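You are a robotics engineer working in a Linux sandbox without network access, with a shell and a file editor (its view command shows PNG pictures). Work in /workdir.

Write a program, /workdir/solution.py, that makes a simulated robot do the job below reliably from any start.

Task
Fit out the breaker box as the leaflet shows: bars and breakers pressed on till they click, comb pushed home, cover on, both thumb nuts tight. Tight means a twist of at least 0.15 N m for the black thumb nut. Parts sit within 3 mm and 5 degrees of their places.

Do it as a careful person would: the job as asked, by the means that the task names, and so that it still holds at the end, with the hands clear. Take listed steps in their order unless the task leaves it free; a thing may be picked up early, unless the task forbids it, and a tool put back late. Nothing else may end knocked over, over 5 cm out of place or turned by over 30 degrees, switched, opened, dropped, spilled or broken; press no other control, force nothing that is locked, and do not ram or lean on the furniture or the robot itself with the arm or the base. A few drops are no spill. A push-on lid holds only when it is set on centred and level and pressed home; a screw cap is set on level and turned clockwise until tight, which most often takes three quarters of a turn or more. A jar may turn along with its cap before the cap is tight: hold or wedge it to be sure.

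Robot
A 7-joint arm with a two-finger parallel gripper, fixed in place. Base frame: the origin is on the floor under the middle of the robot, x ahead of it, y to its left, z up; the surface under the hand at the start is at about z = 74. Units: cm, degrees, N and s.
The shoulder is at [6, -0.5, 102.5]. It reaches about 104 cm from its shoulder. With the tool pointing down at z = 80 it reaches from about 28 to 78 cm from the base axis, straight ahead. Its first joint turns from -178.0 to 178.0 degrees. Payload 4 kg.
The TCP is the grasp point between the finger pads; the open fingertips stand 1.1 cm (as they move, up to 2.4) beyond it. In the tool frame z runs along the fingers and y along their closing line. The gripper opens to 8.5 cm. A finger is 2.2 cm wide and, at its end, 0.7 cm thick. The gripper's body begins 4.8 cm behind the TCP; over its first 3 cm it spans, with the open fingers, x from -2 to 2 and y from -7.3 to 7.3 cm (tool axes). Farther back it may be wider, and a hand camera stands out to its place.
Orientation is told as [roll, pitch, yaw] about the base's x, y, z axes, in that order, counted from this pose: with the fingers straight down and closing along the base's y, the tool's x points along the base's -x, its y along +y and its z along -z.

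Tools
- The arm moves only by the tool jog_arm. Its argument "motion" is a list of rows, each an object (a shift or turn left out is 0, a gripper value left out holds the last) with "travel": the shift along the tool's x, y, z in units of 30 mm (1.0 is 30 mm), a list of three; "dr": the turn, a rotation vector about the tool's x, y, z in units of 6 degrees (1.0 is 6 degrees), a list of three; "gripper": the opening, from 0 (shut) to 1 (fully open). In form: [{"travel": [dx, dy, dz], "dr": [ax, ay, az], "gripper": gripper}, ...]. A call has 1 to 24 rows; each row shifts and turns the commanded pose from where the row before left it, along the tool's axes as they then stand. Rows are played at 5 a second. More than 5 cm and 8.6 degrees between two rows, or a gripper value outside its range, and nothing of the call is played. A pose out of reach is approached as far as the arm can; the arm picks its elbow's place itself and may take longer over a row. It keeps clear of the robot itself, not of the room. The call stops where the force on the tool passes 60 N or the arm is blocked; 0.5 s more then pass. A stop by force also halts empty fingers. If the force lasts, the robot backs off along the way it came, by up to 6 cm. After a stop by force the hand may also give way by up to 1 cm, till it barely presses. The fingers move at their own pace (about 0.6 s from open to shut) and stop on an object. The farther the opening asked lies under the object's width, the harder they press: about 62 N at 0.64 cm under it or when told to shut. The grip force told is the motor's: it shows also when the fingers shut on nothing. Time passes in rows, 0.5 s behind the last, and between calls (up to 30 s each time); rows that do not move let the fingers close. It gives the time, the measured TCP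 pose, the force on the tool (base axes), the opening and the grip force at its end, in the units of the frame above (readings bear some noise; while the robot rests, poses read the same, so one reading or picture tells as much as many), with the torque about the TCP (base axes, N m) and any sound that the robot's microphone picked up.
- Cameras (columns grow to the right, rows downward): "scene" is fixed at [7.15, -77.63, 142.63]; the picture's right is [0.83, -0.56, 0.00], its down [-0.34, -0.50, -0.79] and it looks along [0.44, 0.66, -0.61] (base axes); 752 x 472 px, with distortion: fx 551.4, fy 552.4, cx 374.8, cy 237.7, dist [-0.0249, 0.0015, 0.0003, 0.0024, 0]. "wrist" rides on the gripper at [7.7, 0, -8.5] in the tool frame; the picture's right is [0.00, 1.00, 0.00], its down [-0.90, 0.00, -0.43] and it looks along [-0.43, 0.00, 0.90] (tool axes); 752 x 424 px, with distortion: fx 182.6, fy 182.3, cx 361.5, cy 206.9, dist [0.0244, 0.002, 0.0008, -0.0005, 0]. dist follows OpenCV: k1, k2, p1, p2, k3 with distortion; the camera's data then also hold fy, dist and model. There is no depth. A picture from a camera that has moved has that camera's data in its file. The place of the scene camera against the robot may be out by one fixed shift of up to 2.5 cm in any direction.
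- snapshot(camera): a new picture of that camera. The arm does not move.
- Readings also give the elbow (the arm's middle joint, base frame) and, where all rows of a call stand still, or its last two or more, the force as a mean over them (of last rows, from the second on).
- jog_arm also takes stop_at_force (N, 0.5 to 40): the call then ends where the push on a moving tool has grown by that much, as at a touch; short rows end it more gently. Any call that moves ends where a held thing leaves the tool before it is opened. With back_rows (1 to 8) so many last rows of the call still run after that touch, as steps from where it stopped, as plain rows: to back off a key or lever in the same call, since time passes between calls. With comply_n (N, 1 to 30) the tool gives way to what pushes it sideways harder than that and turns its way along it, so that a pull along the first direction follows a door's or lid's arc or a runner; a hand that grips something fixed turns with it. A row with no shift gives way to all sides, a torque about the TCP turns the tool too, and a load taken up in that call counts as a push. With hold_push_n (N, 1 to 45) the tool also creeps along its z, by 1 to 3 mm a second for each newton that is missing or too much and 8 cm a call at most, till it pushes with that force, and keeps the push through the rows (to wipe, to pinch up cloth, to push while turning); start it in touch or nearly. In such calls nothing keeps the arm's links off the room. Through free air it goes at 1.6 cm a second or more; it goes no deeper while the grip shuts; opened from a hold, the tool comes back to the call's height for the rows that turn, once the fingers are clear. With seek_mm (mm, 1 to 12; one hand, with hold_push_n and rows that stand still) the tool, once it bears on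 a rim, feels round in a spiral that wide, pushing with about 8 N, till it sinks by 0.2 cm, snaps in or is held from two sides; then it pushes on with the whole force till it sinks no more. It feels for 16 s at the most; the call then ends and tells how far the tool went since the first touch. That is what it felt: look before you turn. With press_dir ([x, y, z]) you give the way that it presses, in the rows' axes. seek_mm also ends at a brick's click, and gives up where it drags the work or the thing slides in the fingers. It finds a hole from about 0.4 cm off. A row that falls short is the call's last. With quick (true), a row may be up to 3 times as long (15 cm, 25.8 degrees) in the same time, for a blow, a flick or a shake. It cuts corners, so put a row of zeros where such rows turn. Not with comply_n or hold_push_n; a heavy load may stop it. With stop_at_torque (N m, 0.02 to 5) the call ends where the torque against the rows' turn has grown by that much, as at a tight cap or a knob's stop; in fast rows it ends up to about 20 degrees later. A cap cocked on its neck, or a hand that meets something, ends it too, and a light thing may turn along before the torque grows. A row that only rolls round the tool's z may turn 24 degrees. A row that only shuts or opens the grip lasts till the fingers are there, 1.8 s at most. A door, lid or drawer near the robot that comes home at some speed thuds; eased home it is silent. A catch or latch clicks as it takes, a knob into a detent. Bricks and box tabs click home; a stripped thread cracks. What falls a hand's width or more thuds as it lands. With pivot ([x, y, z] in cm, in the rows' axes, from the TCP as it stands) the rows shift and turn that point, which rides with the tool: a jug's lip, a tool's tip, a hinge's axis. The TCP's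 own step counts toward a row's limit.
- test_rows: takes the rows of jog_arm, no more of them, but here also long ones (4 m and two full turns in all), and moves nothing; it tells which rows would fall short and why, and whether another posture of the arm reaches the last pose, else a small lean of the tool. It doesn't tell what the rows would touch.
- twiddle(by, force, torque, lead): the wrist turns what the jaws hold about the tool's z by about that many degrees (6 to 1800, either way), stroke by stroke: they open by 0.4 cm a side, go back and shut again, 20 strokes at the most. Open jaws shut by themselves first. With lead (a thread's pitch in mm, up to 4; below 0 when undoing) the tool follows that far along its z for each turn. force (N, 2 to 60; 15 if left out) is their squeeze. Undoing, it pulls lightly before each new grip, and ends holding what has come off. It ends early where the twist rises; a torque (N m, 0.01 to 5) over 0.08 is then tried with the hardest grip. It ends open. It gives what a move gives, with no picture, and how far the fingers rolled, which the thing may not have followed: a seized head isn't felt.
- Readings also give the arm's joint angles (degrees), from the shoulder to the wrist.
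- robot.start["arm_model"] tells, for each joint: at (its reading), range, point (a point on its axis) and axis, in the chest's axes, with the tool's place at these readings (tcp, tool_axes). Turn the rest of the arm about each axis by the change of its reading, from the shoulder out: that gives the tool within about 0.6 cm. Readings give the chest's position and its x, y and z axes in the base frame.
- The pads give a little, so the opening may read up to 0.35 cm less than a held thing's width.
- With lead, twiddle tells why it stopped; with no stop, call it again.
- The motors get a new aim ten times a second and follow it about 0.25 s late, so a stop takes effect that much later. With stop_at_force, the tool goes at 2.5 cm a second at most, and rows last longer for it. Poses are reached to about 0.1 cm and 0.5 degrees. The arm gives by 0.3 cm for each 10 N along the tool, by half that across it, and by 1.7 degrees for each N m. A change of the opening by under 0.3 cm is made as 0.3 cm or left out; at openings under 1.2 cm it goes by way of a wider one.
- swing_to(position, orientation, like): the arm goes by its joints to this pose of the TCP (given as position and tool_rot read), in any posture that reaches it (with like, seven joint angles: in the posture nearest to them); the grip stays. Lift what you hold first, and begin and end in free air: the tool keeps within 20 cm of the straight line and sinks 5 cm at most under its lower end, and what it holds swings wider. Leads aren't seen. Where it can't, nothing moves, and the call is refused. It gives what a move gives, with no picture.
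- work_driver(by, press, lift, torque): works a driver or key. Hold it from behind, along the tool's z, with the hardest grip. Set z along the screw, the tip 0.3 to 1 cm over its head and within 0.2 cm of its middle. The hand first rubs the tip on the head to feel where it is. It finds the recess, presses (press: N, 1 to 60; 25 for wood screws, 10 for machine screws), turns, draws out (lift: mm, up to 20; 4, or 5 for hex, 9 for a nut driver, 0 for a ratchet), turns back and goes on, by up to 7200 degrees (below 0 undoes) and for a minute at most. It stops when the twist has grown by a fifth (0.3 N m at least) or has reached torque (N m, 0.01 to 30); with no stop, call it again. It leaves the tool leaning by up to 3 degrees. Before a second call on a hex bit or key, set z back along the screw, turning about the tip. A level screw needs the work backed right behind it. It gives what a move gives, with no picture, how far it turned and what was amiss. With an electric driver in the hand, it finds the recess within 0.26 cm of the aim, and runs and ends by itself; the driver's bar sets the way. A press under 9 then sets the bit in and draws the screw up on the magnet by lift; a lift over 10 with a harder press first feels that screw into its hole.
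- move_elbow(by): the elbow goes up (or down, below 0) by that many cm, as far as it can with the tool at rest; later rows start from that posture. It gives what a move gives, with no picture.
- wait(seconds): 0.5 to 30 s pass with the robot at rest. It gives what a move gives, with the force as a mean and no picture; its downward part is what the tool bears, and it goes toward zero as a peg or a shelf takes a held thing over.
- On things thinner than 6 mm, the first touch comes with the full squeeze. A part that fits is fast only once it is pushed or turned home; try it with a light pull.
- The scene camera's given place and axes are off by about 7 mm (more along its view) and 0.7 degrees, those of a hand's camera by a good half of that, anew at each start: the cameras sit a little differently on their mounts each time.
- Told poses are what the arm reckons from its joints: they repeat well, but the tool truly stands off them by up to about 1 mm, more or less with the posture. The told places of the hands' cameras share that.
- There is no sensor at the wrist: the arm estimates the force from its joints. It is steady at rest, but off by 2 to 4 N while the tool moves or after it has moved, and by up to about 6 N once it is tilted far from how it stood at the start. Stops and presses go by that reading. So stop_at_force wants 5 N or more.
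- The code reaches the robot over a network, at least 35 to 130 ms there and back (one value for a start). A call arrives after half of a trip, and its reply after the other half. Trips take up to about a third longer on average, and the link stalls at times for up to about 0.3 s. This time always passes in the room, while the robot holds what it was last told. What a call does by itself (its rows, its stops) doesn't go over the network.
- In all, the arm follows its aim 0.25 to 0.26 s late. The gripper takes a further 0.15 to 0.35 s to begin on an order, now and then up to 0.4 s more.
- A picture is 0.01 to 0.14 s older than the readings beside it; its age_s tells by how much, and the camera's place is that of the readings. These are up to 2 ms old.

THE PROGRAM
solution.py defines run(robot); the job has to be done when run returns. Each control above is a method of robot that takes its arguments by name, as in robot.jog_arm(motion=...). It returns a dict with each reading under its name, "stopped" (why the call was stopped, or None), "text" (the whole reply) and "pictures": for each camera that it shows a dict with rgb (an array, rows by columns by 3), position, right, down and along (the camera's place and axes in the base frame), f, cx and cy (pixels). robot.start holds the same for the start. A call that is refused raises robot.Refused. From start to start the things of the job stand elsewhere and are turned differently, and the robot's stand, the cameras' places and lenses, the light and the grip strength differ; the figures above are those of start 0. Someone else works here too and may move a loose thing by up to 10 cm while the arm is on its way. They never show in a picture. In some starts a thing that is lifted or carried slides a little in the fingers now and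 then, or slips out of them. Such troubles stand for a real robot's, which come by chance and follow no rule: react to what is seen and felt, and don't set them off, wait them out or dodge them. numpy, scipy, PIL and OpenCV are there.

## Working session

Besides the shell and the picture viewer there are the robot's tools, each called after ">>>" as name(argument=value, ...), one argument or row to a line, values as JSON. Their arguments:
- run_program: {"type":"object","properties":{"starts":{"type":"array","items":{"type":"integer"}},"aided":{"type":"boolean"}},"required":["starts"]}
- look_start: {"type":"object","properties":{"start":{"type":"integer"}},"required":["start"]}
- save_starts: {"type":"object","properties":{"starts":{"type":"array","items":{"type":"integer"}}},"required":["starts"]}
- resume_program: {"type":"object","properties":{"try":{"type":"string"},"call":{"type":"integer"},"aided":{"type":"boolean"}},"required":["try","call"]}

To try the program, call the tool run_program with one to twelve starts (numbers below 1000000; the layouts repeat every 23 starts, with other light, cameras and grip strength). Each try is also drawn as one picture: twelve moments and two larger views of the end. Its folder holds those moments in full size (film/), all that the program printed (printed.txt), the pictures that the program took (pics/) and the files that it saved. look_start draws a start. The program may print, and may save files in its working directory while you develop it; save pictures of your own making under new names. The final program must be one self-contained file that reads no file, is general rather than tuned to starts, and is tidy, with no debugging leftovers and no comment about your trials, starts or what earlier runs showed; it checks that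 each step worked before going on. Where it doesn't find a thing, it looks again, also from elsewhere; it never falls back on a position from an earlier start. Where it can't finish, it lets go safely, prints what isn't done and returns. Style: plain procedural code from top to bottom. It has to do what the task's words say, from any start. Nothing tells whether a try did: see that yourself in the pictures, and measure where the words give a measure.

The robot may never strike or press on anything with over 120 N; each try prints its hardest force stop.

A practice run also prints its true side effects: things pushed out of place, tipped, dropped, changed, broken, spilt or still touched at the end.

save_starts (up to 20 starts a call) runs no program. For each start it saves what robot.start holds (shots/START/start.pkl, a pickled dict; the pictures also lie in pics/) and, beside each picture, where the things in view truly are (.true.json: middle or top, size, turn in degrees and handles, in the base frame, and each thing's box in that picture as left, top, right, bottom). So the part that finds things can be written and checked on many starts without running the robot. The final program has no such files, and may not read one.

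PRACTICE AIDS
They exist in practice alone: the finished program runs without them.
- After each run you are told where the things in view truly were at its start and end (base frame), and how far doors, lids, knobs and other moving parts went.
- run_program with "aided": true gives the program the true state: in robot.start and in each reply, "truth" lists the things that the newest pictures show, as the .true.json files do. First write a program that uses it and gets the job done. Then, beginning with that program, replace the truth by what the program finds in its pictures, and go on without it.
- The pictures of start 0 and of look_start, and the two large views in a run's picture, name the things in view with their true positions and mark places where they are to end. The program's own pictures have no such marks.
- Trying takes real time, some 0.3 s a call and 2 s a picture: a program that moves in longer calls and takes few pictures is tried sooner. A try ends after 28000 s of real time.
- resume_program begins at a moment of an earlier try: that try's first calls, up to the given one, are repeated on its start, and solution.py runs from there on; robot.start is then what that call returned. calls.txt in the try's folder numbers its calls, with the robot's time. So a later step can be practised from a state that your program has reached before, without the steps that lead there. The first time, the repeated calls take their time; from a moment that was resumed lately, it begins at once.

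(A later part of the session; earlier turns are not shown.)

```bash
cd /workdir; cat src/34_find.py src/40_arm.py
```

```text
# ---------------------------------------------------------------- finding things

def tones(colours):
    """Colours on a scale where differences in brightness and in hue count about alike."""
    logs = np.log(colours + 0.15)
    return np.stack([logs.mean(-1), 1.5 * (logs[..., 0] - logs[..., 1]), 1.5 * (logs[..., 2] - logs[..., 1])], -1)


def table_grid(low, high):
    xs, ys = np.arange(low[0], high[0], CELL), np.arange(low[1], high[1], CELL)
    return np.stack(np.meshgrid(xs, ys, [TABLE_Z], indexing='ij'), -1)[:, :, 0]


def top_view(views, grid):
    """The tones at a grid of points, each mostly from the pictures that look straightest down on it."""
    total, weights = 1e-16 * np.ones(3), 1e-16
    for view in views:
        pixels, rays = project(view, grid), eye(view) - grid
        weight = (sample(view['free'], pixels) * rays[..., 2] ** 4 / (rays ** 2).sum(-1) ** 4)[..., None]
        total, weights = total + weight * sample(view['image'], pixels), weights + weight
    return tones(total / weights).astype(np.float32)


def from_above(name, pose, points):
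    """The points moved up or down onto a thing or the table, and the paints there."""
    origin = np.array([0, 0, TABLE_Z + 1e4])
    depth, owner, paint, _ = cast(origin, points * [1, 1, 0] - 1e4 * Z, [(SOLIDS[name], pose)])
    return np.c_[points[:, :2], TABLE_Z + np.round(1e4 * (1 - np.where(owner == 0, depth, 1)), 1)], paint


def template(name, rotation):
    """A resting thing from above: points with their tones, and pairs of points across edges with their contrasts."""
    pose = resting(name, rotation)
    wanted = tones(PAINTS * np.where(np.arange(len(PAINTS)) == TABLE, 0.75, 1)[:, None]).astype(np.float32)
    draw = np.random.default_rng(0)
    half = apply(pose, corners(SOLIDS[name]).reshape(-1, 3))[:, :2].max(0) + 0.9
    points, paint = from_above(name, pose, table_grid(-half, half).reshape(-1, 3))
    if name != 'base':
        points[paint == TABLE, 2] = np.percentile(points[paint != TABLE, 2], 70, method='nearest')
    share = np.bincount(paint)[paint] ** -0.3
    shaded = ('grey' in name or 'black' in name) and rotation[2, 2] > 0.9   # hardly stands out from its own shadow
    share *= (paint != TABLE) | (not shaded)
    chosen = draw.choice(len(points), 120, p=share / share.sum())
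    edge, ways = outline(SOLIDS[name], np.zeros(3), 0.2)
    edge, across = apply(pose, edge), np.cross(ways @ rotation.T, Z)
    (one, first), (other, second) = (from_above(name, pose, edge + s * across) for s in (0.3, -0.3))
    one[:, 2] = other[:, 2] = np.maximum(one[:, 2], other[:, 2])
    contrast = wanted[first] - wanted[second]
    plain = (np.abs(one[:, 2] - edge[:, 2]) < 0.1) & (np.linalg.norm(contrast, axis=1) > 0.2)
    plain &= (first != TABLE) & (second != TABLE) | (not shaded)
    pairs = draw.choice(np.flatnonzero(plain), 100)
    return np.vstack([points[chosen], one[pairs], other[pairs]]), wanted[paint[chosen]], unit(contrast[pairs])


def resemblance(seen, wanted):
    """1 where rows of tones equal those wanted but for their brightness, 0 for bare table."""
    light = seen[..., 0].mean(-1), wanted[:, 0].mean()
    count = len(wanted)
    both = seen.reshape(seen.shape[:-2] + (-1,)) @ wanted.ravel() - count * light[0] * light[1]
    power = np.einsum('...ij,...ij', seen, seen) + (wanted ** 2).sum() - count * (light[0] ** 2 + light[1] ** 2)
    return 2 * both / power - 0.4 * np.maximum(np.abs(light[0] - light[1]) - 0.25, 0)


def candidates(name, rest, views, low, high, lift=None):
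    """Poses between low and high where the colours suit a thing that rests this way, with scores, the best first.

    With lift, the thing lies about that high over the table, on or against other things.
    """
    radius = np.linalg.norm(np.ptp(corners(SOLIDS[name]), axis=(0, 1))) / 2
    rim, stride = int((radius + 2) / CELL), 3 if radius > 9 else 2
    cells = table_grid(low - rim * CELL, high + rim * CELL)
    columns = cells.shape[1]
    spots = np.arange(cells.size // 3).reshape(cells.shape[:2])[rim:-rim:stride, rim:-rim:stride].ravel()
    cells = cells.reshape(-1, 3)
    heights = height_maps(name)[0][map_cells(cells)] - TABLE_Z
    box = apply(resting(name, rest), corners(SOLIDS[name]).reshape(-1, 3))
    footprint = np.mgrid[-1:2, -1:2, 0:1].reshape(3, -1).T * (box.max(0) - 0.6)
    if lift is None:
        taken = heights > 0.5
    else:
        near = cv2.dilate(heights.reshape(-1, columns), np.ones((rim, rim))).ravel()
        spots, taken, footprint = spots[near[spots] > lift - 0.8], heights > lift + 1.2, footprint / 3
        cells = cells + lift * Z
    if not len(spots):
        return []
    points, wanted, contrast = template(name, rest)
    levels, layer = np.unique(points[:, 2], return_inverse=True)
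    maps = np.concatenate([top_view(views, cells + (z - TABLE_Z) * Z) for z in levels])
    around = (np.arange(-1, 2)[:, None] * columns + np.arange(-1, 2)).ravel()
    found = []
    for yaw in range(0, 1 if 'nut' in name else 360, 5 if radius > 9 else 10):
        offsets, under = (np.round(where @ turn(Z, yaw).T / CELL).astype(int) @ [columns, 1, 0] for where in (points, footprint))
        offsets += layer * len(cells)
        free = spots[~taken[spots[:, None] + under].any(1)]
        if not len(free):
            continue
        rough = resemblance(maps.take(free[:, None] + offsets[:40], 0), wanted[:40])
        best = np.unique(free[np.argsort(rough)[-90:], None] + around)
        area, one, other = np.split(maps.take(best[:, None] + offsets, 0), (len(wanted), -len(contrast)), 1)
        steps = np.einsum('nij,ij->ni', one - other, contrast)
        scores = 0.4 * resemblance(area, wanted) + 0.6 * (steps / (np.abs(steps) + 0.12)).mean(1)
        found += [(scores[k], yaw, cells[best[k], :2]) for k in np.argsort(scores)[-200:]]
    distinct = []
    for score, yaw, spot in sorted(found, key=lambda entry: -entry[0])[:4000]:
        if len(distinct) < 8 and all(np.hypot(*(spot - other[2])) > 0.15 * radius + 0.5
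                                     or abs(wrap(yaw - other[1])) > 25 for other in distinct):
            distinct.append((score, yaw, spot))
    return [(score, shifted(resting(name, turn(Z, yaw) @ rest, *spot), (lift or 0) * Z)) for score, yaw, spot in distinct]


def nearest_views(views, point, count):
    return sorted(views, key=lambda view: np.linalg.norm(eye(view) - point) + 99 * (1 - sample(view['free'], project(view, point))))[:count]


def right_way_round(name, pose, views):
    """The pose or its half turn: whichever has the lever, the teeth or the label where the views show it."""
    if name == 'base' or 'bar' in name or 'nut' in name:
        return pose
    both = [pose, pose @ frame(rotation=turn(Z, 180))]
    if pose[2, 2] < 0.9:
        return max(both, key=lambda pose: support(name, pose, views)[0])
    solids = SOLIDS[name]
    marks = solids[1:2] if name == 'cover' else solids[1:] if name == 'comb' else solids[7:8]
    spread = np.mgrid[0.15:0.9:0.1, 0.15:0.9:0.1, 1:2].reshape(3, -1).T[:, None]
    points = (marks[:, 0:6:2] + spread * (marks[:, 1:6:2] - marks[:, 0:6:2])).reshape(-1, 3)
    contrast = tones(PAINTS[int(marks[0, 6])]) - tones(PAINTS[TABLE if name == 'comb' else int(solids[0, 6])])
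    return max(both, key=lambda pose: top_view(views, apply(pose, points)).mean(0) @ contrast)


def colour_evidence(name, pose, views):
    """From 1 to -1: whether the views show a thing's colours at a pose, or those of what would be behind it."""
    points, votes = apply(pose, surface(SOLIDS[name], 0.45)), [[0.0]]
    points += 0.1 * (middle_of(name, pose) - points)
    for view in views:
        pixels, rays = project(view, points), points - eye(view)
        _, owner, paint, _ = cast(eye(view), rays, [(SOLIDS[name], pose)] + bodies_but(name))
        behind = cast(eye(view), rays, bodies_but(name))[2]
        seen = tones(sample(view['image'], pixels))
        own, other = ((((seen - tones(0.85 * PAINTS[which])) * [0.6, 1, 1]) ** 2).sum(1) for which in (paint, behind))
        votes.append(((other - own) / (other + own + 0.01))[(owner == 0) & (sample(view['free'], pixels) > 0.99)])
    return np.concatenate(votes).mean()


def belief(name, pose, views):
    """A thing's support by edges, cut down where the colours speak against it."""
    return support(name, pose, views)[0] * np.clip(0.8 + 1.5 * colour_evidence(name, pose, views), 0, 1)


def find(name, views, low, high):
    """Searches the views for a thing on the table between low and high; returns its support and its pose."""
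    results = []
    for kind, rest in enumerate(RESTS[name]):
        for rank, (score, pose) in enumerate(candidates(name, rest, views, low, high)):
            score -= 0.22 * (kind > (0 if name == 'comb' or 'breaker' in name else 1 if 'bar' in name else 2))
            if results and max(result[0] for result in results) > score + (0.5 if rank else 0.85):
                break
            near = nearest_views(views, pose[:3, 3], 3)
            pose = fit({name: pose}, near, (5, 3, 2))[name]
            results.append((score + support(name, pose, near)[0], pose))
    if not results:
        return 0.0, None
    pose = max(results, key=lambda result: result[0])[1]
    near = nearest_views(views, pose[:3, 3], 3)
    pose = refine(name, pose, near, 0.65)[0]
    pose = fit({name: right_way_round(name, pose, near[:2])}, near, (2, 2))[name]
    return belief(name, pose, near), pose


def find_fallen(name, views, low, high):
    """Like find, for a thing that lies on or leans against other things."""
    hints = [hint for rest in TUMBLES[name] for lift in (0, 1.2, 4, 5.5)
             for hint in candidates(name, rest, views, low, high, lift)[:3]]
    results = []
    for score, pose in sorted(hints, key=lambda hint: -hint[0])[:20]:
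        near = nearest_views(views, pose[:3, 3], 4)
        pose = fit({name: pose}, near, (6, 5, 4, 3, 2, 2), FALLEN)[name]
        results.append((belief(name, pose, near), pose))
    return max(results, key=lambda result: result[0], default=(0.0, None))


def find_strip(views):
    """The x of the table's front edge and of the foot of the leaflet stands."""
    grid = table_grid((28, -55), (95, 55))
    seen = top_view(views, grid)
    shown = sum(sample(view['free'], project(view, grid)) for view in views) > 0
    step = (seen[3:] - seen[:-3]) * (shown[3:] & shown[:-3])[..., None]
    warmer = step[..., 1] - step[..., 2]
    xs = grid[:-3, 0, 0] + 1.5 * CELL
    front = xs[np.clip(step[..., 0] - warmer, -0.6, 0.6).mean(1).argmax()]
    foot = np.clip(step[..., 0] + warmer, -0.2, 0.2).mean(1) * (xs > front + 18)
    return front, xs[np.argmax(foot > 0.75 * foot.max())]


# ---------------------------------------------------------------- the arm

def take_readings(reply):
    world['tcp'] = frame(reply['position'], Rotation.from_euler('xyz', reply['tool_rot'], degrees=True).as_matrix() @ DOWN)
    world['force'] = np.array(reply['force'], float)
    world['width'] = reply['grip_width']
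    world['joints'] = np.array(reply['joint angles'], float)
    world['sounds'] += str(reply.get('heard', ''))
    if world['held']:
        world['poses'][world['held']] = world['tcp'] @ world['in hand']


def rows_through(start, poses, step, angle):
    rows = []
    for pose in poses:
        distance, degrees = apart(start, pose)
        count = int(max(1, np.ceil(distance / step), np.ceil(degrees / angle)))
        shift, rotation = (pose[:3, 3] - start[:3, 3]) / count, start[:3, :3]
        spin = twist(rotation.T @ pose[:3, :3]) / count
        for _ in range(count):
            rows.append({'travel': (rotation.T @ shift / 3).tolist(), 'dr': (spin / 6).tolist()})
            rotation = rotation @ Rotation.from_rotvec(spin, degrees=True).as_matrix()
        start = pose
    return rows


def move(poses, step=4.9, **options):
    """Moves the tool through the poses; returns why it ended early, or nothing."""
    rows = rows_through(world['aim'], poses, step, 8.4)
    for first in range(0, len(rows), 24):
        reply = world['robot'].jog_arm(motion=rows[first:first + 24], **options)
        take_readings(reply)
        reason = reply['stopped'] or next((key for key in reply if 'out of reach' in key), '')
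        if reason:
            world['aim'] = world['tcp']
        if world['held'] and abs(world['width'] - world['held width']) > 0.6:
            world['aim'] = world['tcp']
            world['lost'].append(world['held'])
            world['held'] = None
            raise Setback('it slipped out of the fingers')
        if reason:
            return reason
    world['aim'] = poses[-1]
    if np.linalg.norm(world['force']) < 5:
        error = inverse(world['aim']) @ world['tcp']
        world['aim'] = world['aim'] @ nudge(0.3 * np.r_[error[:3, 3], twist(error[:3, :3])])
    return ''


def set_fingers(width):
    world['held'] = None
    take_readings(world['robot'].jog_arm(motion=[{'gripper': float(np.clip(width / 8.5, 0, 1))}]))


def lower(pose, force=7):
    """Goes down to a pose, slowly at the end, or to a touch; returns how far above the pose it stopped."""
    for _ in range(2):
        height = world['aim'][2, 3] - pose[2, 3]
        move([shifted(pose, rise * Z) for rise in (1.2, 0.9, 0.6, 0.3) if rise < height] + [pose], stop_at_force=force)
        if world['tcp'][2, 3] < pose[2, 3] + 1.3:
            break
    return world['tcp'][2, 3] - pose[2, 3]


def tool_pose(position, roll=0.0, lean=(0, 0, 0)):
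    """The tool, pointing down but for its lean; at roll 0 its camera is on the side away from the robot."""
    flat = turn(Z, heading(position) + 180 + roll) @ DOWN
    return frame(position, Rotation.from_rotvec(lean, degrees=True).as_matrix() @ flat)


def roll_of(poses):
    side, axis = poses[..., :3, 0], poses[..., :3, 2]
    return wrap(heading(side + axis * side[..., 2:] / (1.000001 - axis[..., 2:])) - heading(poses[..., :3, 3]))


def tilt_of(poses):
    return np.degrees(np.arccos(np.clip(-poses[..., 2, 2], -1, 1)))


def spare_reach(poses):
    """How far, in cm, poses stay inside the arm's stretch, fold and wrist bend."""
    upper, fore, hand = world['links']
    axis = poses[..., :3, 2]
    wrist = poses[..., :3, 3] - hand * axis
    line = wrist - world['shoulder'][2] * Z - world['shoulder'][0] * unit(wrist * [1, 1, 0])
    distance = np.linalg.norm(line, axis=-1)
    along = unit(line)
    cosine = np.clip((distance ** 2 + fore ** 2 - upper ** 2) / (2 * distance * fore), -1, 1)[..., None]
    forearm = along * cosine - unit(Z - along * along[..., 2:]) * np.sqrt(1 - cosine ** 2)
    bend = np.degrees(np.arccos(np.clip((forearm * axis).sum(-1), -1, 1)))
    return np.minimum(np.minimum(upper + fore - distance, distance - 26), (112 - bend) / 3)


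def stand_gap(points):
    """How far points are in front of the leaflet stands, which lean back from their foot line."""
    rise = points[..., 2] - TABLE_Z
    lean = np.where(np.abs(points[..., 1] - world['middle stand']) < 17, 0.577 * rise, np.minimum(0.2 + 0.4 * rise, 4))
    return world['foot'] + lean + 99 * (rise > 29) - points[..., 0]


def bulk():
    """Points of the hand and of what it holds, in the tool's frame."""
    points = surface(hand_solids(world['width']), 3)
    if world['held']:
        points = np.vstack([points, apply(world['in hand'], corners(SOLIDS[world['held']]).reshape(-1, 3))])
    return points


def above(pose, points):
    return shifted(pose, max(0, TRAVEL_Z - apply(pose, points)[:, 2].min()) * Z)


def in_the_clear(pose, points):
    """The pose, moved up and toward the robot till it is clear of the things and the stands and well within reach."""
    pose = above(pose, points)
    pose = shifted(pose, min(0, stand_gap(apply(pose, points)).min() - 2) * X)
    outward = unit(pose[:3, 3] * [1, 1, 0])
    tries = np.array([shifted(pose, -step * outward) for step in np.r_[0:25:0.5, 0:-20:-0.5]])
    return tries[np.minimum(spare_reach(tries), 2.5).argmax()]


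def route(start, roll, target, points, count=0):
    """Poses that lead from start, which has the given roll, to target without rolling past the wrist's limit."""
    ends = [np.r_[pose[:3, 3], spin, unit(np.cross(-Z, pose[:3, 2])) * tilt_of(pose)]
            for pose, spin in ((start, roll), (target, roll_of(target)))]
    change = ends[1] - ends[0]
    count = count or int(max(np.linalg.norm(change[:3]) / 4.2, np.linalg.norm(change[3:]) / 7)) + 1
    between = ends[0] + np.outer(np.arange(1, count) / count, change)
    if world['held'] and count > 3:
        between[:, 0] = np.maximum(between[:, 0], world['front'] + SAFE_DEPTH)
    return [in_the_clear(tool_pose(state[:3], state[3], state[4:]), points) for state in between] + [target]


def present_roll():
    roll = roll_of(world['aim'])
    return roll if abs(roll) < 135 else roll + 360 * round((world['joints'][4] + world['joints'][6] - roll) / 360)


def rise():
    pose = above(world['aim'], bulk())
    if pose[2, 3] > world['aim'][2, 3] + 0.3:
        move([pose], step=2)


def unwind():
    """Goes high up and swings to a posture with the elbow up and all joints far from their ends."""
    x, y, z = world['aim'][:3, 3]
    move([shifted(world['aim'], [min(0, 50 - x), 0, max(0, TABLE_Z + 28 - z)])])
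    position = np.array([46, np.clip(y, -30, 30), TABLE_Z + 32])
    yaw = float(heading(position))
    take_readings(world['robot'].swing_to(position=position.tolist(), orientation=[0, 0, wrap(yaw + 180)],
                                          like=[yaw, 20, 0, 80, 0, 80, 0]))
    world['aim'] = world['tcp']


def travel(target):
    """Goes up, and then over the things to a pose that is itself above them."""
    for _ in range(2):
        rise()
        if not move(route(world['aim'], present_roll(), target, bulk())) or apart(world['tcp'], target)[0] < 1:
            return
        rise()
        unwind()
    raise Setback('the arm was stopped on its way')


def within_reach(*poses):
    """Whether the arm can go from where it is down to each of the poses in turn."""
    points, start, roll, path = bulk(), world['aim'], present_roll(), []
    for pose in poses:
        hover = above(pose, points)
        path += route(start, roll, hover, points, 9) + [pose, hover]
        start, roll = hover, roll_of(hover)
    rows = rows_through(world['aim'], path[:-1], 200, 170)
    return 'would fall short' not in world['robot'].test_rows(motion=rows)
```

```bash
cd /workdir; cat src/50_look.py src/60_plan.py
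```

```text
# ---------------------------------------------------------------- looking

def take_view():
    take_readings(world['robot'].wait(seconds=0.5))
    return make_view(world['robot'].snapshot(camera='wrist')['pictures']['wrist'])


def view_from(x, y, height, yaw=180, lean=0):
    """A view with the camera about this high over x, y."""
    rotation = turn(Y, -lean) @ turn(Z, yaw) @ DOWN
    travel(in_the_clear(frame([x, y, TABLE_Z + height] - rotation @ CAMERA, rotation), bulk()))
    view = take_view()
    if world['held']:
        mask_out(view, SOLIDS[world['held']], world['poses'][world['held']])
    return view


def scan(ys, height):
    """Views along the strip of table in front of the stands."""
    ys = sorted(ys, reverse=bool(world['tcp'][1, 3] > np.mean(ys)))
    return [view_from(world['foot'] - 14, y, height, lean=13) for y in ys]


def identify(views, low, high, least):
    """Takes each lost thing that the views show well enough between y = low and high."""
    for name in [name for name in EASIEST_FIRST if name in world['lost']]:
        area = np.array([world['front'], low]), np.array([world['foot'], high])
        quality, pose = find(name, views, *area)
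        if quality < 0.65 and world['plans']:
            fallen = find_fallen(name, views, *area)
            if fallen[0] > max(quality + 0.1, 0.5):
                quality, pose = fallen
        if quality >= least:
            world['poses'][name] = pose
            world['lost'].remove(name)


def search():
    """Finds the lost things: near where they were, and then all along the table from several places."""
    places = [middle_of(name, world['poses'].pop(name))[1] for name in world['lost'] if name in world['poses']]
    if places:
        low, high = min(places), max(places)
        identify(scan(np.linspace(low - 8, high + 8, 3 + int((high - low) / 12)), 29), low - 15, high + 15, 0.42)
    for first, height, least in ((-44, 29, 0.42), (-51, 25, 0.4), (-48, 33, 0.33)):
        if world['lost']:
            identify(scan(np.arange(first, 58, 15.5), height), -64, 64, least)
    if world['lost']:
        raise Stuck('not found: ' + ', '.join(world['lost']))


def calibrate(high, close):
    """Finds how the camera truly sits on the hand, from views of the base; True if they then all agree."""
    results = []
    for shift in sorted(np.mgrid[-1:2, -1:2, 0:1].reshape(3, -1).T, key=np.linalg.norm):
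        world['mount'] = frame(0.8 * shift)
        poses = fit(world['poses'], high, (8, 4, 2))
        for reaches in ((12, 8, 4), (6, 3, 2, 2)):
            poses = fit(poses, high + close, reaches, calibrate=True)
        results.append((min(support('base', poses['base'], [view])[0] for view in close), world['mount'], poses))
        if results[-1][0] > 0.7:
            break
    agreement, world['mount'], world['poses'] = max(results, key=lambda result: result[0])
    return agreement > 0.55


def survey():
    """Finds the table's free strip, the base, the camera's place and all the parts."""
    unwind()
    for _ in range(3):
        high = [view_from(59, y, 44, lean=15) for y in sorted((-30, 0, 30), reverse=bool(world['tcp'][1, 3] > 0))]
        world['front'], world['foot'] = find_strip(high)
        for view in high:
            balance(view)
        world.update({'poses': {}, 'lost': ['base']})
        identify(high, -50, 50, 0.3)
        search()
        x, world['middle stand'] = world['poses']['base'][:2, 3]
        close = [view_from(min(x, world['foot'] - 13), world['middle stand'], height, yaw)
                 for yaw, height in ((90, 31), (90, 21), (270, 21), (270, 31))]
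        if calibrate(high, close):
            break
    world['lost'] = list(SEATS)
    search()


def look(*names):
    """Refines the poses of the held thing, the named ones and those nearby.

    Returns False if one was not where it had been; it has then been searched for.
    """
    view, poses, held = take_view(), world['poses'], world['held']
    if held:
        poses[held] = refine(held, poses[held], [view], 0 if 'nut' in held else 0.78)[0]
        world['in hand'] = inverse(world['tcp']) @ poses[held]
    for name, pose in list(poses.items()):
        if name != held and (name in names or np.hypot(*(pose - world['tcp'])[:2, 3]) < 18):
            fitted, quality, edges = refine(name, pose, [view], 0.45 if name not in names else 0.55 if name == 'base' else 0.7)
            least = (0.42 if name in names else 0.25 * (edges > 60)) * 0.6 ** world['doubts'].get(name, 0)
            if quality < least:
                world['lost'].append(name)
                world['doubts'][name] = world['doubts'].get(name, 0) + 1
            elif name in names or quality > 0.6 and edges > 60:
                poses[name] = fitted
    if not world['lost']:
        return True
    search()
    return False


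# ---------------------------------------------------------------- planning grasps

def grip_faces(name):
    """Where the pads may hold a thing: closing axis, box, leans about that axis and shifts along x."""
    slight, steep = [0, 15, -15, 25, -25], [35, 40, 45, 50, 55]
    if 'bar' in name:
        all_round = [quarter + lean for quarter in (0, 90, 180, 270) for lean in slight + steep]
        return [(1, block(-2.8, 2.8, -0.7, 0.7, 0.55, 1.4), slight, [0]),
                (0, block(-2.8, 2.8, -0.7, 0.7, 0, 1.4), all_round, [0]),
                (2, block(-2.8, 2.8, -0.7, 0.7, 0, 2.2), [side + lean for side in (0, 180) for lean in slight + [40, -40]], [0])]
    if 'nut' in name:
        return [(1, block(-1.24, 1.24, -1.24, 1.24, 0.1, 1.4), slight, [0])]
    if name == 'comb':
        return [(1, block(-5.5, 5.5, -0.64, 0.64, 0.55, 1.6), slight, [0, 2.5, -2.5])]
    if name == 'cover':
        return [(1, block(-4.45, 4.45, 3.15, 4.55, 4.3, 5.5), slight + [8, -8], [0, 1.5, -1.5, 3, -3])]
    if name == 'base':
        return [(1, block(-8.2, 8.2, -1.75, 1.75, 0.8, 1.4), slight, [0])]
    half = MODELS[name][0, 1]
    nose = block(-half, half, -2.25, 2.25, 4.5, 6.4)
    sideways = [side * lean for side in (1, -1) for lean in steep + [65, 75, 90]]
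    return [(1, nose, slight + sideways, [0.35 * (half < 1)]), (0, block(-half, half, -2.25, 2.25, 4.9, 6.4), slight, [0])]


def grasps(name):
    """The tool's poses in a thing's frame, each with the width held and with what it costs to mount the thing so."""
    found = []
    for axis, box, leans, shifts in grip_faces(name):
        low, high, closing = np.array(box[0:6:2]), np.array(box[1:6:2]), np.eye(3)[axis]
        width = high[axis] - low[axis]
        for lean in leans:
            way = turn(closing, lean) @ (-Y if axis == 2 else -Z)
            side = np.sign(way) * (np.abs(way) > 0.5) * (high - low < 4)
            if axis == 1:
                side[2] = -1
            margin = 0.15 if abs(lean) < 30 else 0.22
            tip = (low + high) / 2 + side * ((high - low) / 2 - margin - 1.1 * np.sqrt(np.abs(1 - way ** 2)))
            for shift in shifts:
                mounting = 0 if lean == 0 and axis == 1 else np.inf
                if name in ('comb', 'cover'):
                    mounting = 0.3 * abs(lean) + abs(shift)
                position = tip + shift * X * (side[0] == 0) - fingertip(width) * way
                for sign in (1, -1):
                    tool = frame(position, np.column_stack([np.cross(sign * closing, way), sign * closing, way]))
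                    found += [{'tool': frame(rotation=turn(Z, spin)) @ tool, 'width': width, 'mounting': mounting}
                              for spin in range(0, 180 if 'nut' in name else 1, 30)]
    return found


def askew(hold, pose, degrees):
    """The grasp of a thing at a pose, picked up with the hand tipped so that one finger is lower than the other."""
    tip = fingertip(hold['width'])
    room = apply(pose @ hold['tool'], [(-1.1, 0, tip), (1.1, 0, tip)])[:, 2].min() - TABLE_Z - 0.1
    tool = hold['tool'] @ frame(min(0, max(room, 0) - (hold['width'] / 2 + 1.3) * np.sin(np.radians(abs(degrees)))) * Z)
    return dict(hold, tool=tool, pick=tool @ frame(tip * Z, turn(X, degrees)) @ frame(-tip * Z))


def map_cells(points):
    return np.clip(10 * points[..., 0], 0, 1199).astype(np.int32), np.clip(10 * points[..., 1] + 900, 0, 1799).astype(np.int32)


def height_maps(*ignored):
    """The heights of the table and the things in cells of 1 mm, with the things widened by a narrow and a wide margin."""
    heights = np.full((1200, 1800), TABLE_Z, np.float32)
    heights[:int(10 * world['front']) + 5] -= 4
    boxes = [box for solids, pose in bodies_but(*ignored) for box in apply(pose, corners(solids))]
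    for box in sorted(boxes, key=lambda box: box[:, 2].max()):
        cv2.fillConvexPoly(heights, cv2.convexHull(np.column_stack(map_cells(box)[::-1])), box[:, 2].max())
    return [cv2.dilate(heights, np.ones((size, size))) for size in (3, 11)]


def hold_costs(tools, holds, maps, lift=TRAVEL_Z - TABLE_Z, collision=np.inf):
    """How awkward it is to come down into tool poses, of which each row has one for each grasp."""
    tilt, roll = tilt_of(tools), np.abs(roll_of(tools))
    reach = np.minimum(spare_reach(tools), spare_reach(frame(lift * Z) @ tools))
    costs = tilt / 15 + np.maximum(roll - 110, 0) / 12 + 15 * (roll > 155) + 1.5 * np.maximum(4 - reach, 0)
    costs[(tilt > 57) | (np.abs(tools[..., 2, 1]) > 0.3) | (reach < 0.6)] = np.inf
    for width in {hold['width'] for hold in holds}:
        shut, wide = hand_solids(width), hand_solids(min(width + 1.2, 8.5))
        fingers, body = surface(np.vstack([shut[:10], wide[:10]]), 0.75), surface(wide[10:], 1.5)
        for k in [k for k, hold in enumerate(holds) if hold['width'] == width]:
            for stride in (13, 1):
                rows = np.flatnonzero(np.isfinite(costs[:, k]))
                turned = tools[rows, k].astype(np.float32).transpose(0, 2, 1)
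                near, far = (points[::stride].astype(np.float32) @ turned[:, :3, :3] + turned[:, 3:, :3] for points in (fingers, body))
                tight, loose, bulky = ((points[..., 2] - heights[map_cells(points)]).min(1, initial=9)
                                       for points, heights in ((near, maps[0]), (near, maps[1]), (far, maps[1])))
                gap = np.minimum(stand_gap(near).min(1, initial=9), stand_gap(far).min(1, initial=9))
                costs[rows, k] += np.where((tight < 0.03) | (bulky < 0.4) | (gap < 0.3), collision, 0)
                if stride == 1:
                    costs[rows, k] += 5 * (loose < 0.03) + 3 * np.maximum(1.4 - np.minimum(bulky, gap), 0)
    return costs


def free_places(name, rests, maps):
    """A sample of the poses where the thing could rest on the table with room round it."""
    draw = np.random.default_rng(world['plans'])
    spots = np.mgrid[world['front'] + 2:world['foot']:1.5, -56:56:1.5, 0:1].reshape(3, -1).T
    places = []
    for rotation in [turn(Z, yaw) @ rest for rest in rests for yaw in range(0, 360, 15)]:
        box = corners(MODELS[name]).reshape(-1, 3)
        low, high = box.min(0) - 0.8, box.max(0) + 0.8
        pose = resting(name, rotation)
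        rim = apply(pose, surface(np.array([block(*np.c_[low, high].ravel())]), 1.2))
        rim = rim[rim[:, 2] < rim[:, 2].min() + 0.1] * [1, 1, 0]
        free = spots[(maps[1][map_cells(spots[:, None] + rim)] == TABLE_Z).all(1) & (spots[:, 0] + rim[:, 0].max() < world['foot'])]
        places += [shifted(pose, spot) for spot in draw.permutation(free)[:60 // len(rests)]]
    return np.array(places).reshape(-1, 4, 4)


def edge_costs(places):
    """Places near the table's edge are worse: what slips there may fall to the floor."""
    return 0.7 * np.maximum(world['front'] + SAFE_DEPTH - places[:, 0, 3], 0)


def seats(name):
    """The thing's seat in the base's frame, in each turn that leaves it looking the same."""
    step = 30 if 'nut' in name else 180 if 'bar' in name else 360
    return [frame(SEATS[name], turn(Z, spin)) for spin in range(0, 360, step)]


def plan(name, ignored=(), away_from=None):
    """The next move of a thing: a grasp, and either its seat or a place on the table to take it anew.

    With away_from, the move that puts it out of the way of that other thing. None if there is no way.
    """
    world['plans'] += 1
    pose, holds, maps = world['poses'][name], grasps(name), height_maps(name, *ignored)
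    tools = np.array([hold['tool'] for hold in holds])
    # A light, thin thing may be taken with the fingers askew: it turns to them as they shut.
    picks = [[askew(hold, pose, degrees) for hold in holds] for degrees in (0, 13, -13)]
    here = hold_costs(pose @ np.array([[hold['pick'] for hold in row] for row in picks]), holds, maps)
    here[1:] += [7 if hold['width'] < 2.6 and name != 'cover' else np.inf for hold in holds]
    for missed in world['missed']:
        here += [[8 * np.allclose(hold['pick'], missed, atol=0.05) for hold in row] for row in picks]
    holds, here = [picks[row][k] for k, row in enumerate(here.argmin(0))], here.min(0)
    goals = np.array([world['poses']['base'] @ seat for seat in seats(name)])
    ends = hold_costs(goals[:, None] @ tools, holds, maps, TRAVEL_Z - goals[0, 2, 3], 0) + [hold['mounting'] for hold in holds]
    ends -= min(ends.min(), 99)
    places, stage = np.zeros((0, 4, 4)), np.zeros((0, len(holds)))
    if away_from is not None or (here + ends).min() > 6:
        places = free_places(name, RESTS[name][:1 if name in ('comb', 'cover') else 3], maps)
        stage = 1.5 * hold_costs(places[:, None] @ tools, holds, maps) + edge_costs(places)[:, None]
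    distance = np.linalg.norm(places[:, :2, 3] - pose[:2, 3], axis=1)
    rest = np.full(len(places), np.inf)
    for _ in range(3):
        onward = np.minimum(ends.min(0), (stage + rest[:, None]).min(0, initial=np.inf))
        rest = 10 + (stage + onward).min(1)
    if away_from is not None:
        ends += np.inf
        gap = np.linalg.norm(places[:, :2, 3] - middle_of(away_from, world['poses'][away_from])[:2], axis=1)
        rest += np.where(gap < (22 if away_from == 'base' else 14), np.inf, -0.3 * np.minimum(gap, 30))
    totals = here + np.vstack([ends, stage + (rest + 0.03 * distance)[:, None]])
    targets = np.concatenate([goals, places])
    for _ in range(15):
        row, k = np.unravel_index(totals.argmin(), totals.shape)
        pick = pose @ holds[k]['pick']
        if not np.isfinite(totals[row, k]):
            break
        if not within_reach(pick):
            totals[:, k] = np.inf
        elif not within_reach(pick, targets[row] @ tools[k]):
            totals[np.abs(targets[:, :3, :3] - targets[row, :3, :3]).max((1, 2)) < 0.3, k] = np.inf
        else:
            return dict(holds[k], name=name, place=targets[row], seat=seats(name)[row] if row < len(goals) else None)
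    return None


def plan_with_room(name):
    """The thing's next move or, where it is hemmed in, the move of a neighbour that makes room."""
    move_now = plan(name)
    middle = middle_of(name, world['poses'][name])
    loose = sorted((other for other in world['poses'] if other not in (name, 'base', 'cover')),
                   key=lambda other: np.hypot(*(middle_of(other, world['poses'][other]) - middle)[:2]))
    for group in [[other] for other in loose[:3]] + [loose[:2], loose[:4], loose]:
        if not move_now and group and plan(name, ignored=group):
            move_now = next(filter(None, (plan(other, away_from=name) for other in group)), None)
    if not move_now:
        raise Stuck('no way to take the ' + name)
    return move_now
```

```bash
cd /workdir; cat src/70_work.py
```

```text
# ---------------------------------------------------------------- taking and setting down

def grip(step):
    """Looks at a thing from close by and grips it as planned; False if the plan no longer suits its place."""
    name, poses = step['name'], world['poses']
    planned, opening = poses[name], min(step['width'] + 1.2, 8.5)
    tool = planned @ step['pick']
    lean = unit(np.cross(-Z, tool[:3, 2])) * min(tilt_of(tool), 20)
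    outlook = tool_pose(tool[:3, 3], roll_of(tool), lean)
    set_fingers(opening)
    travel(in_the_clear(outlook @ frame((tool[2, 3] - TRAVEL_Z - 2) * Z), bulk()))
    if not look(name) or np.any(np.array(apart(planned, poses[name])) > (0.6, 6)):
        return False
    tool = poses[name] @ step['pick']
    travel(above(tool, bulk()))
    short = lower(tool)
    if short < 0.3:
        set_fingers(0)
        if abs(world['width'] - step['width']) < 0.4:
            sunk = step['tool'][:3, :3].T @ poses[name][2, :3] * (world['tcp'][2, 3] - tool[2, 3])
            world.update({'held': name, 'held width': world['width'], 'in hand': inverse(step['tool'] @ frame(sunk * [1, 0, 1]))})
            return True
    if name == 'cover' and world['width'] < 0.5:
        poses[name] = poses[name] @ frame(rotation=turn(Z, 180))
    else:
        world['lost'].append(name)
        world['missed'].append(step['pick'])
    set_fingers(opening)
    raise Setback('the fingers missed the ' + name)


def release(spare):
    set_fingers(min(world['held width'] + spare, 8.5))
    rise()


def put_down(place):
    name = world['held']
    travel(above(place @ inverse(world['in hand']), bulk()))
    if not look() or lower(shifted(place, -0.1 * Z) @ inverse(world['in hand']), 5) > 1.25:
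        raise Setback('the place for the ' + name + ' was not free')
    release(1.2)
    world['poses'][name], world['doubts'][name] = place, 0


def put_aside():
    """Sets what the hand holds down on a free piece of the table."""
    name, hold = world['held'], {'tool': inverse(world['in hand']), 'width': world['held width']}
    world['plans'] += 1
    maps = height_maps(name)
    places = free_places(name, RESTS[name], maps)
    tools = places @ hold['tool']
    costs = hold_costs(tools[:, None], [hold], maps, collision=50)[:, 0]
    costs += edge_costs(places) + 0.05 * np.linalg.norm(tools[:, :2, 3] - world['tcp'][:2, 3], axis=1)
    for row in np.argsort(costs)[:15]:
        if np.isfinite(costs[row]) and within_reach(tools[row]):
            return put_down(places[row])
    raise Stuck('no room to set the ' + name + ' down')


def base_shift():
    """How far the base has to come toward the robot for the upright hand to reach all the seats."""
    points = apply(world['poses']['base'], [(x, y, 12) for x, y, _ in SEATS.values()])
    pulls = np.arange(0, 14, 0.25)
    spare = np.array([spare_reach(np.array([tool_pose(point - pull * X) for point in points])).min() for pull in pulls])
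    return 0 if spare[0] > 1.3 else pulls[np.minimum(spare, 2).argmax()]


def pull_base(distance):
    """Slides the base toward the robot by its rail or, first, takes a thing out of its way."""
    poses = world['poses']
    for name in [name for name in poses if name != 'base']:
        points = apply(poses[name], surface(MODELS[name], 1))[:, None] + np.linspace(0, distance + 0.4, 15)[:, None] * X
        if (np.abs(apply(inverse(poses['base']), points)[..., :2]) < (11.3, 8.3)).all(-1).any():
            step = plan(name, away_from='base')
            if not step:
                raise Stuck('the base is out of reach and the ' + name + ' is in its way')
            if grip(step):
                put_down(step['place'])
            return
    holds = grasps('base')
    tools = np.array([[shifted(poses['base'], -pull * X) @ hold['tool'] for hold in holds] for pull in (0, distance)])
    hold = holds[hold_costs(tools, holds, height_maps('base'), collision=50).sum(0).argmin()]
    if grip(dict(hold, name='base', pick=hold['tool'])):
        move([shifted(world['aim'], -distance * X)], stop_at_force=25)
        pose = poses['base']
        release(1.2)
        poses['base'] = resting('base', turn(Z, heading(pose[:3, 0])), *pose[:2, 3])


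# ---------------------------------------------------------------- mounting

def seat_tool(seat, offset):
    """The tool's pose that has the held part at an offset, in the base's axes, from its seat."""
    return world['poses']['base'] @ shifted(seat, offset) @ inverse(world['in hand'])


def line_up(seat, offset):
    """Brings the held part to an offset from its seat, looking at it and the base from above and from there."""
    for _ in range(4):
        travel(above(seat_tool(seat, offset), bulk()))
        if look('base'):
            move([above(seat_tool(seat, offset), bulk())])
            if lower(seat_tool(seat, offset)) > 0.4:
                raise Setback('something stands over the seat')
            if look('base'):
                move([seat_tool(seat, offset)])
                return
    raise Setback('the base keeps moving')


def rub(offsets):
    """Moves the tool by small offsets along the base's x and y and back, as it presses down lightly."""
    axes, start = world['poses']['base'][:3, :2], shifted(world['aim'], -0.25 * Z)
    move([start] + [shifted(start, axes @ offset) for offset in offsets] + [start], step=0.1)


def clicks():
    """How many parts have been heard to click home, less those heard to come out again."""
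    return world['sounds'].count('snap') - world['sounds'].count('pop')


def press_till_click(wanted):
    """Presses down by steps; a part that goes down without a click is then slid a little along its seat."""
    for goal in (18, 30, 40, 47, 52, 54):
        if clicks() < wanted and world['force'][2] < goal - 2:
            move([shifted(world['aim'], (world['force'][2] - goal) / 23 * Z)], step=0.25)
    move([shifted(world['aim'], max(world['force'][2] - 4, 0) / 23 * Z)], step=0.5)
    eased = world['aim']
    for slide in (0, -0.15, 0.15):
        if clicks() < wanted:
            move([shifted(eased, slide * world['poses']['base'][:3, 0])], step=0.1)
    return clicks() >= wanted


def press_on(name, seat):
    """Presses a bar or a breaker on till it clicks. A breaker goes down clear of its neighbour and of the comb's shelf."""
    bar = 'bar' in name
    lead_in = np.array([0, 0, 1.5] if bar else [0.35, 0.15, 1.7])
    misses = [(0, 0, 0), (0.25, 0, 0), (-0.25, 0, 0)] if bar else [(0.05, 0, 0), (0.1, 0.12, 0), (0.1, -0.12, 0), (0.25, 0.2, 0)]
    wanted = clicks() + 1
    line_up(seat, lead_in)
    for miss in np.array(misses):
        move([seat_tool(seat, lead_in + miss)], step=0.5)
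        if bar or lower(seat_tool(seat, lead_in + miss - 0.85 * Z)) < 0.2:
            move([seat_tool(seat, miss + 0.75 * Z)], step=0.2)
            if lower(seat_tool(seat, miss - 0.4 * Z), 6) < 0.85:
                if bar:
                    rub([(0.15, 0), (-0.15, 0)])
                if press_till_click(wanted):
                    return release(0.7)
        move([shifted(world['aim'], Z)], step=0.5)
    raise Setback('the ' + name + ' did not click')


def push_comb(seat):
    """Sets the comb on its shelf and pushes it home with the fingers' sides or, for lack of room, a finger's back."""
    poses = world['poses']
    line_up(seat, (0, -1.65, 0.9))
    if lower(seat_tool(seat, (0, -1.65, -0.3)), 5) > 1.1:
        raise Setback('the comb did not reach its shelf')
    release(0.7)
    poses['comb'] = poses['base'] @ shifted(seat, -1.65 * Y)
    holds = [{'width': width, 'face': face, 'tool': frame([1.85, -7.35 - face, 2.3 + fingertip(width)], turn(Z, yaw) @ DOWN)}
             for yaw, width, face in ((90, 4, 1.1), (270, 4, 1.1), (0, 0, 0.95), (180, 0, 0.95))]
    tools = np.array([[poses['base'] @ hold['tool'] for hold in holds]])
    hold = holds[(hold_costs(tools, holds, height_maps('comb'), collision=30)[0] + [0, 0, 12, 12]).argmin()]
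    set_fingers(hold['width'])
    off = np.eye(4)
    for force, allowed in ((9, 0.16), (12, 0.2), (16, 0.25), (19, 0.3)):
        start = poses['base'] @ hold['tool']
        travel(above(start, bulk()))
        if lower(start) < 0.3:
            move([poses['base'] @ shifted(hold['tool'], 2.7 * Y)], step=0.2, stop_at_force=force)
            front = apply(inverse(poses['base']), world['tcp'][:3, 3])[1] + hold['face']
            poses['comb'] = poses['base'] @ shifted(seat, min(front + 0.64 - seat[1, 3], 0) * Y)
            if abs(off[0, 3]) > 0.1:
                move([shifted(world['aim'], poses['base'][:3, :2] @ way) for way in ((0, 0.1), (-off[0, 3], 0.1))])
            move([shifted(world['aim'], -poses['base'][:3, 1])], step=1)
        rise()
        if not look('base', 'comb'):
            break
        off = inverse(poses['base'] @ seat) @ poses['comb']
        if abs(off[0, 3]) < allowed and off[1, 3] > -allowed and abs(heading(off[:3, 0])) < 2:
            return
    raise Setback('the comb did not go home')


def cover_height(x, y):
    """Touches the cover's top with the shut fingers; returns how far it is over its seat there."""
    yaw = heading((inverse(world['poses']['base']) @ world['aim'] @ frame(rotation=DOWN))[:3, 0])
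    tool = world['poses']['base'] @ frame([x, y, 5.5 + fingertip(0)], turn(Z, yaw) @ DOWN)
    travel(above(tool, bulk()))
    return lower(tool, 6) - 0.3


def set_cover(seat):
    """Lets the cover down over the breakers and studs, and rubs it home where it stands proud."""
    line_up(seat, (0, 0, 2.9))
    for x, y in ((0, 0), (0, -0.12), (0, 0.12), (0.2, 0), (-0.2, 0), (0.2, -0.2), (-0.2, -0.2), (0.2, 0.2), (-0.2, 0.2)):
        move([seat_tool(seat, (x, y, 2.5))], step=0.5)
        if lower(seat_tool(seat, (x, y, 0.45)), 6) < 0.3:
            break
        move([shifted(world['aim'], Z)], step=0.5)
    else:
        raise Setback('the cover did not go over the studs')
    release(0.4)
    world['poses']['cover'] = world['poses']['base'] @ seat
    set_fingers(0)
    for wide in (0.2, 0.3, 0.4):
        proud = False
        for y in (-5.5, 6.3):
            if cover_height(0, y) > 0.1:
                proud = True
                rub([(0, -wide), (wide, 0), (0, wide), (-wide, 0)])
            rise()
        if not proud:
            return
    print('The cover may stand a little proud.')


def tighten(spot, resisted=0):
    """Turns the nut over a spot, given in the base's frame, till it has resisted twice running; True if it did."""
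    for _ in range(10):
        position = apply(world['poses']['base'], [spot[0], spot[1], 6.4 + fingertip(2.48)])
        set_fingers(3.7)
        move([tool_pose(position, roll_of(world['aim']))], step=0.5)
        reply = world['robot'].twiddle(by=1080, lead=1, torque=0.3)
        take_readings(reply)
        world['aim'] = world['tcp']
        resisted = resisted + 1 if 'torque asked for' in str(reply['stopped']) else 0
        if resisted == 2 or 'nothing' in str(reply['stopped']):
            break
    set_fingers(3.7)
    rise()
    return resisted == 2


def screw_on(name, seat):
    """Lets a thumb nut down over its stud, feeling round for it where needed, and turns it till it is tight."""
    line_up(seat, (0, 0, 2.6))
    for x, y in ((0, 0), (0.15, 0.15), (-0.15, -0.15), (0.15, -0.15), (-0.15, 0.15)):
        move([seat_tool(seat, (x, y, 2.6))], step=0.5)
        goal = seat_tool(seat, (x, y, 0.3))
        if lower(goal, 5) > 1.05 and lower(goal, 7) > 1.05:
            move([world['aim']], hold_push_n=8, seek_mm=5)
            world['aim'] = world['tcp']
        if world['tcp'][2, 3] < goal[2, 3] + 1.05:
            break
        move([shifted(world['aim'], 0.5 * Z)], step=0.5)
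    else:
        raise Setback('the ' + name + ' did not go on its stud')
    world['nuts'][name] = apply(inverse(world['poses']['base']), world['poses'][name][:3, 3])
    if not tighten(world['nuts'][name]):
        raise Stuck('the ' + name + ' does not get tight')


def check_nut(name):
    """Tries a nut again, since the cover may have settled under the other one."""
    for _ in range(3):
        tool = tool_pose(apply(world['poses']['base'], np.r_[world['nuts'][name][:2], 6.4 + fingertip(2.48)]))
        travel(above(tool, bulk()))
        if look('base') and lower(tool) < 0.3 and tighten(world['nuts'][name], 1):
            return
    raise Stuck('the ' + name + ' could not be checked')


def fit_part(name):
    """Takes a part, by way of the table where it must be turned or taken anew, and mounts it."""
    for _ in range(12):
        try:
            rise()
            search()
            if world['held']:
                put_aside()
            if base_shift() and len(SOLIDS['base']) == len(MODELS['base']):
                pull_base(base_shift())
                continue
            step = plan_with_room(name)
            if not grip(step):
                continue
            if step['seat'] is None:
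                put_down(step['place'])
                continue
            if name == 'comb':
                push_comb(step['seat'])
            elif name == 'cover':
                set_cover(step['seat'])
            elif 'nut' in name:
                screw_on(name, step['seat'])
            else:
                press_on(name, step['seat'])
            SOLIDS['base'] = np.vstack([SOLIDS['base'], MODELS[name] + np.r_[np.repeat(SEATS[name], 2), 0, 0]])
            del world['poses'][name]
            return
        except Setback as setback:
            print('Trying again:', setback)
    raise Stuck('too many setbacks with the ' + name)


def start_up(robot):
    SOLIDS.update(MODELS)
    joints = np.array(robot.start['arm_model']['point'] + [robot.start['arm_model']['tcp']])
    world.clear()
    world.update({'robot': robot, 'held': None, 'sounds': '', 'poses': {}, 'lost': [], 'doubts': {}, 'missed': [], 'nuts': {}, 'plans': 0,
                  'mount': np.eye(4), 'table colour': np.full(3, 130.0), 'front': 36, 'foot': 84, 'middle stand': 0,
                  'links': np.linalg.norm(np.diff(joints[1::2], axis=0), axis=1),
                  'shoulder': np.array([joints[0, 0], 0, robot.start['chest position'][2] + joints[1, 2]])})
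    take_readings(robot.start)
    world['aim'] = world['tcp']


def let_go():
    """Leaves the hand empty and clear of the things."""
    rise()
    if world['held']:
        put_aside()
    travel(in_the_clear(tool_pose(world['tcp'][:3, 3] * [1, 1, 0] + (TABLE_Z + 25) * Z), bulk()))


def run(robot):
    start_up(robot)
    to_do = list(SEATS)
    try:
        survey()
        while to_do:
            fit_part(to_do[0])
            del to_do[0]
        check_nut('first nut')
    except (Stuck, Setback, robot.Refused) as reason:
        print('Stopped:', reason)
        print('Not done:', ', '.join(to_do))
    try:
        let_go()
    except (Stuck, Setback, robot.Refused) as reason:
        print('The hand is not clear:', reason)
```

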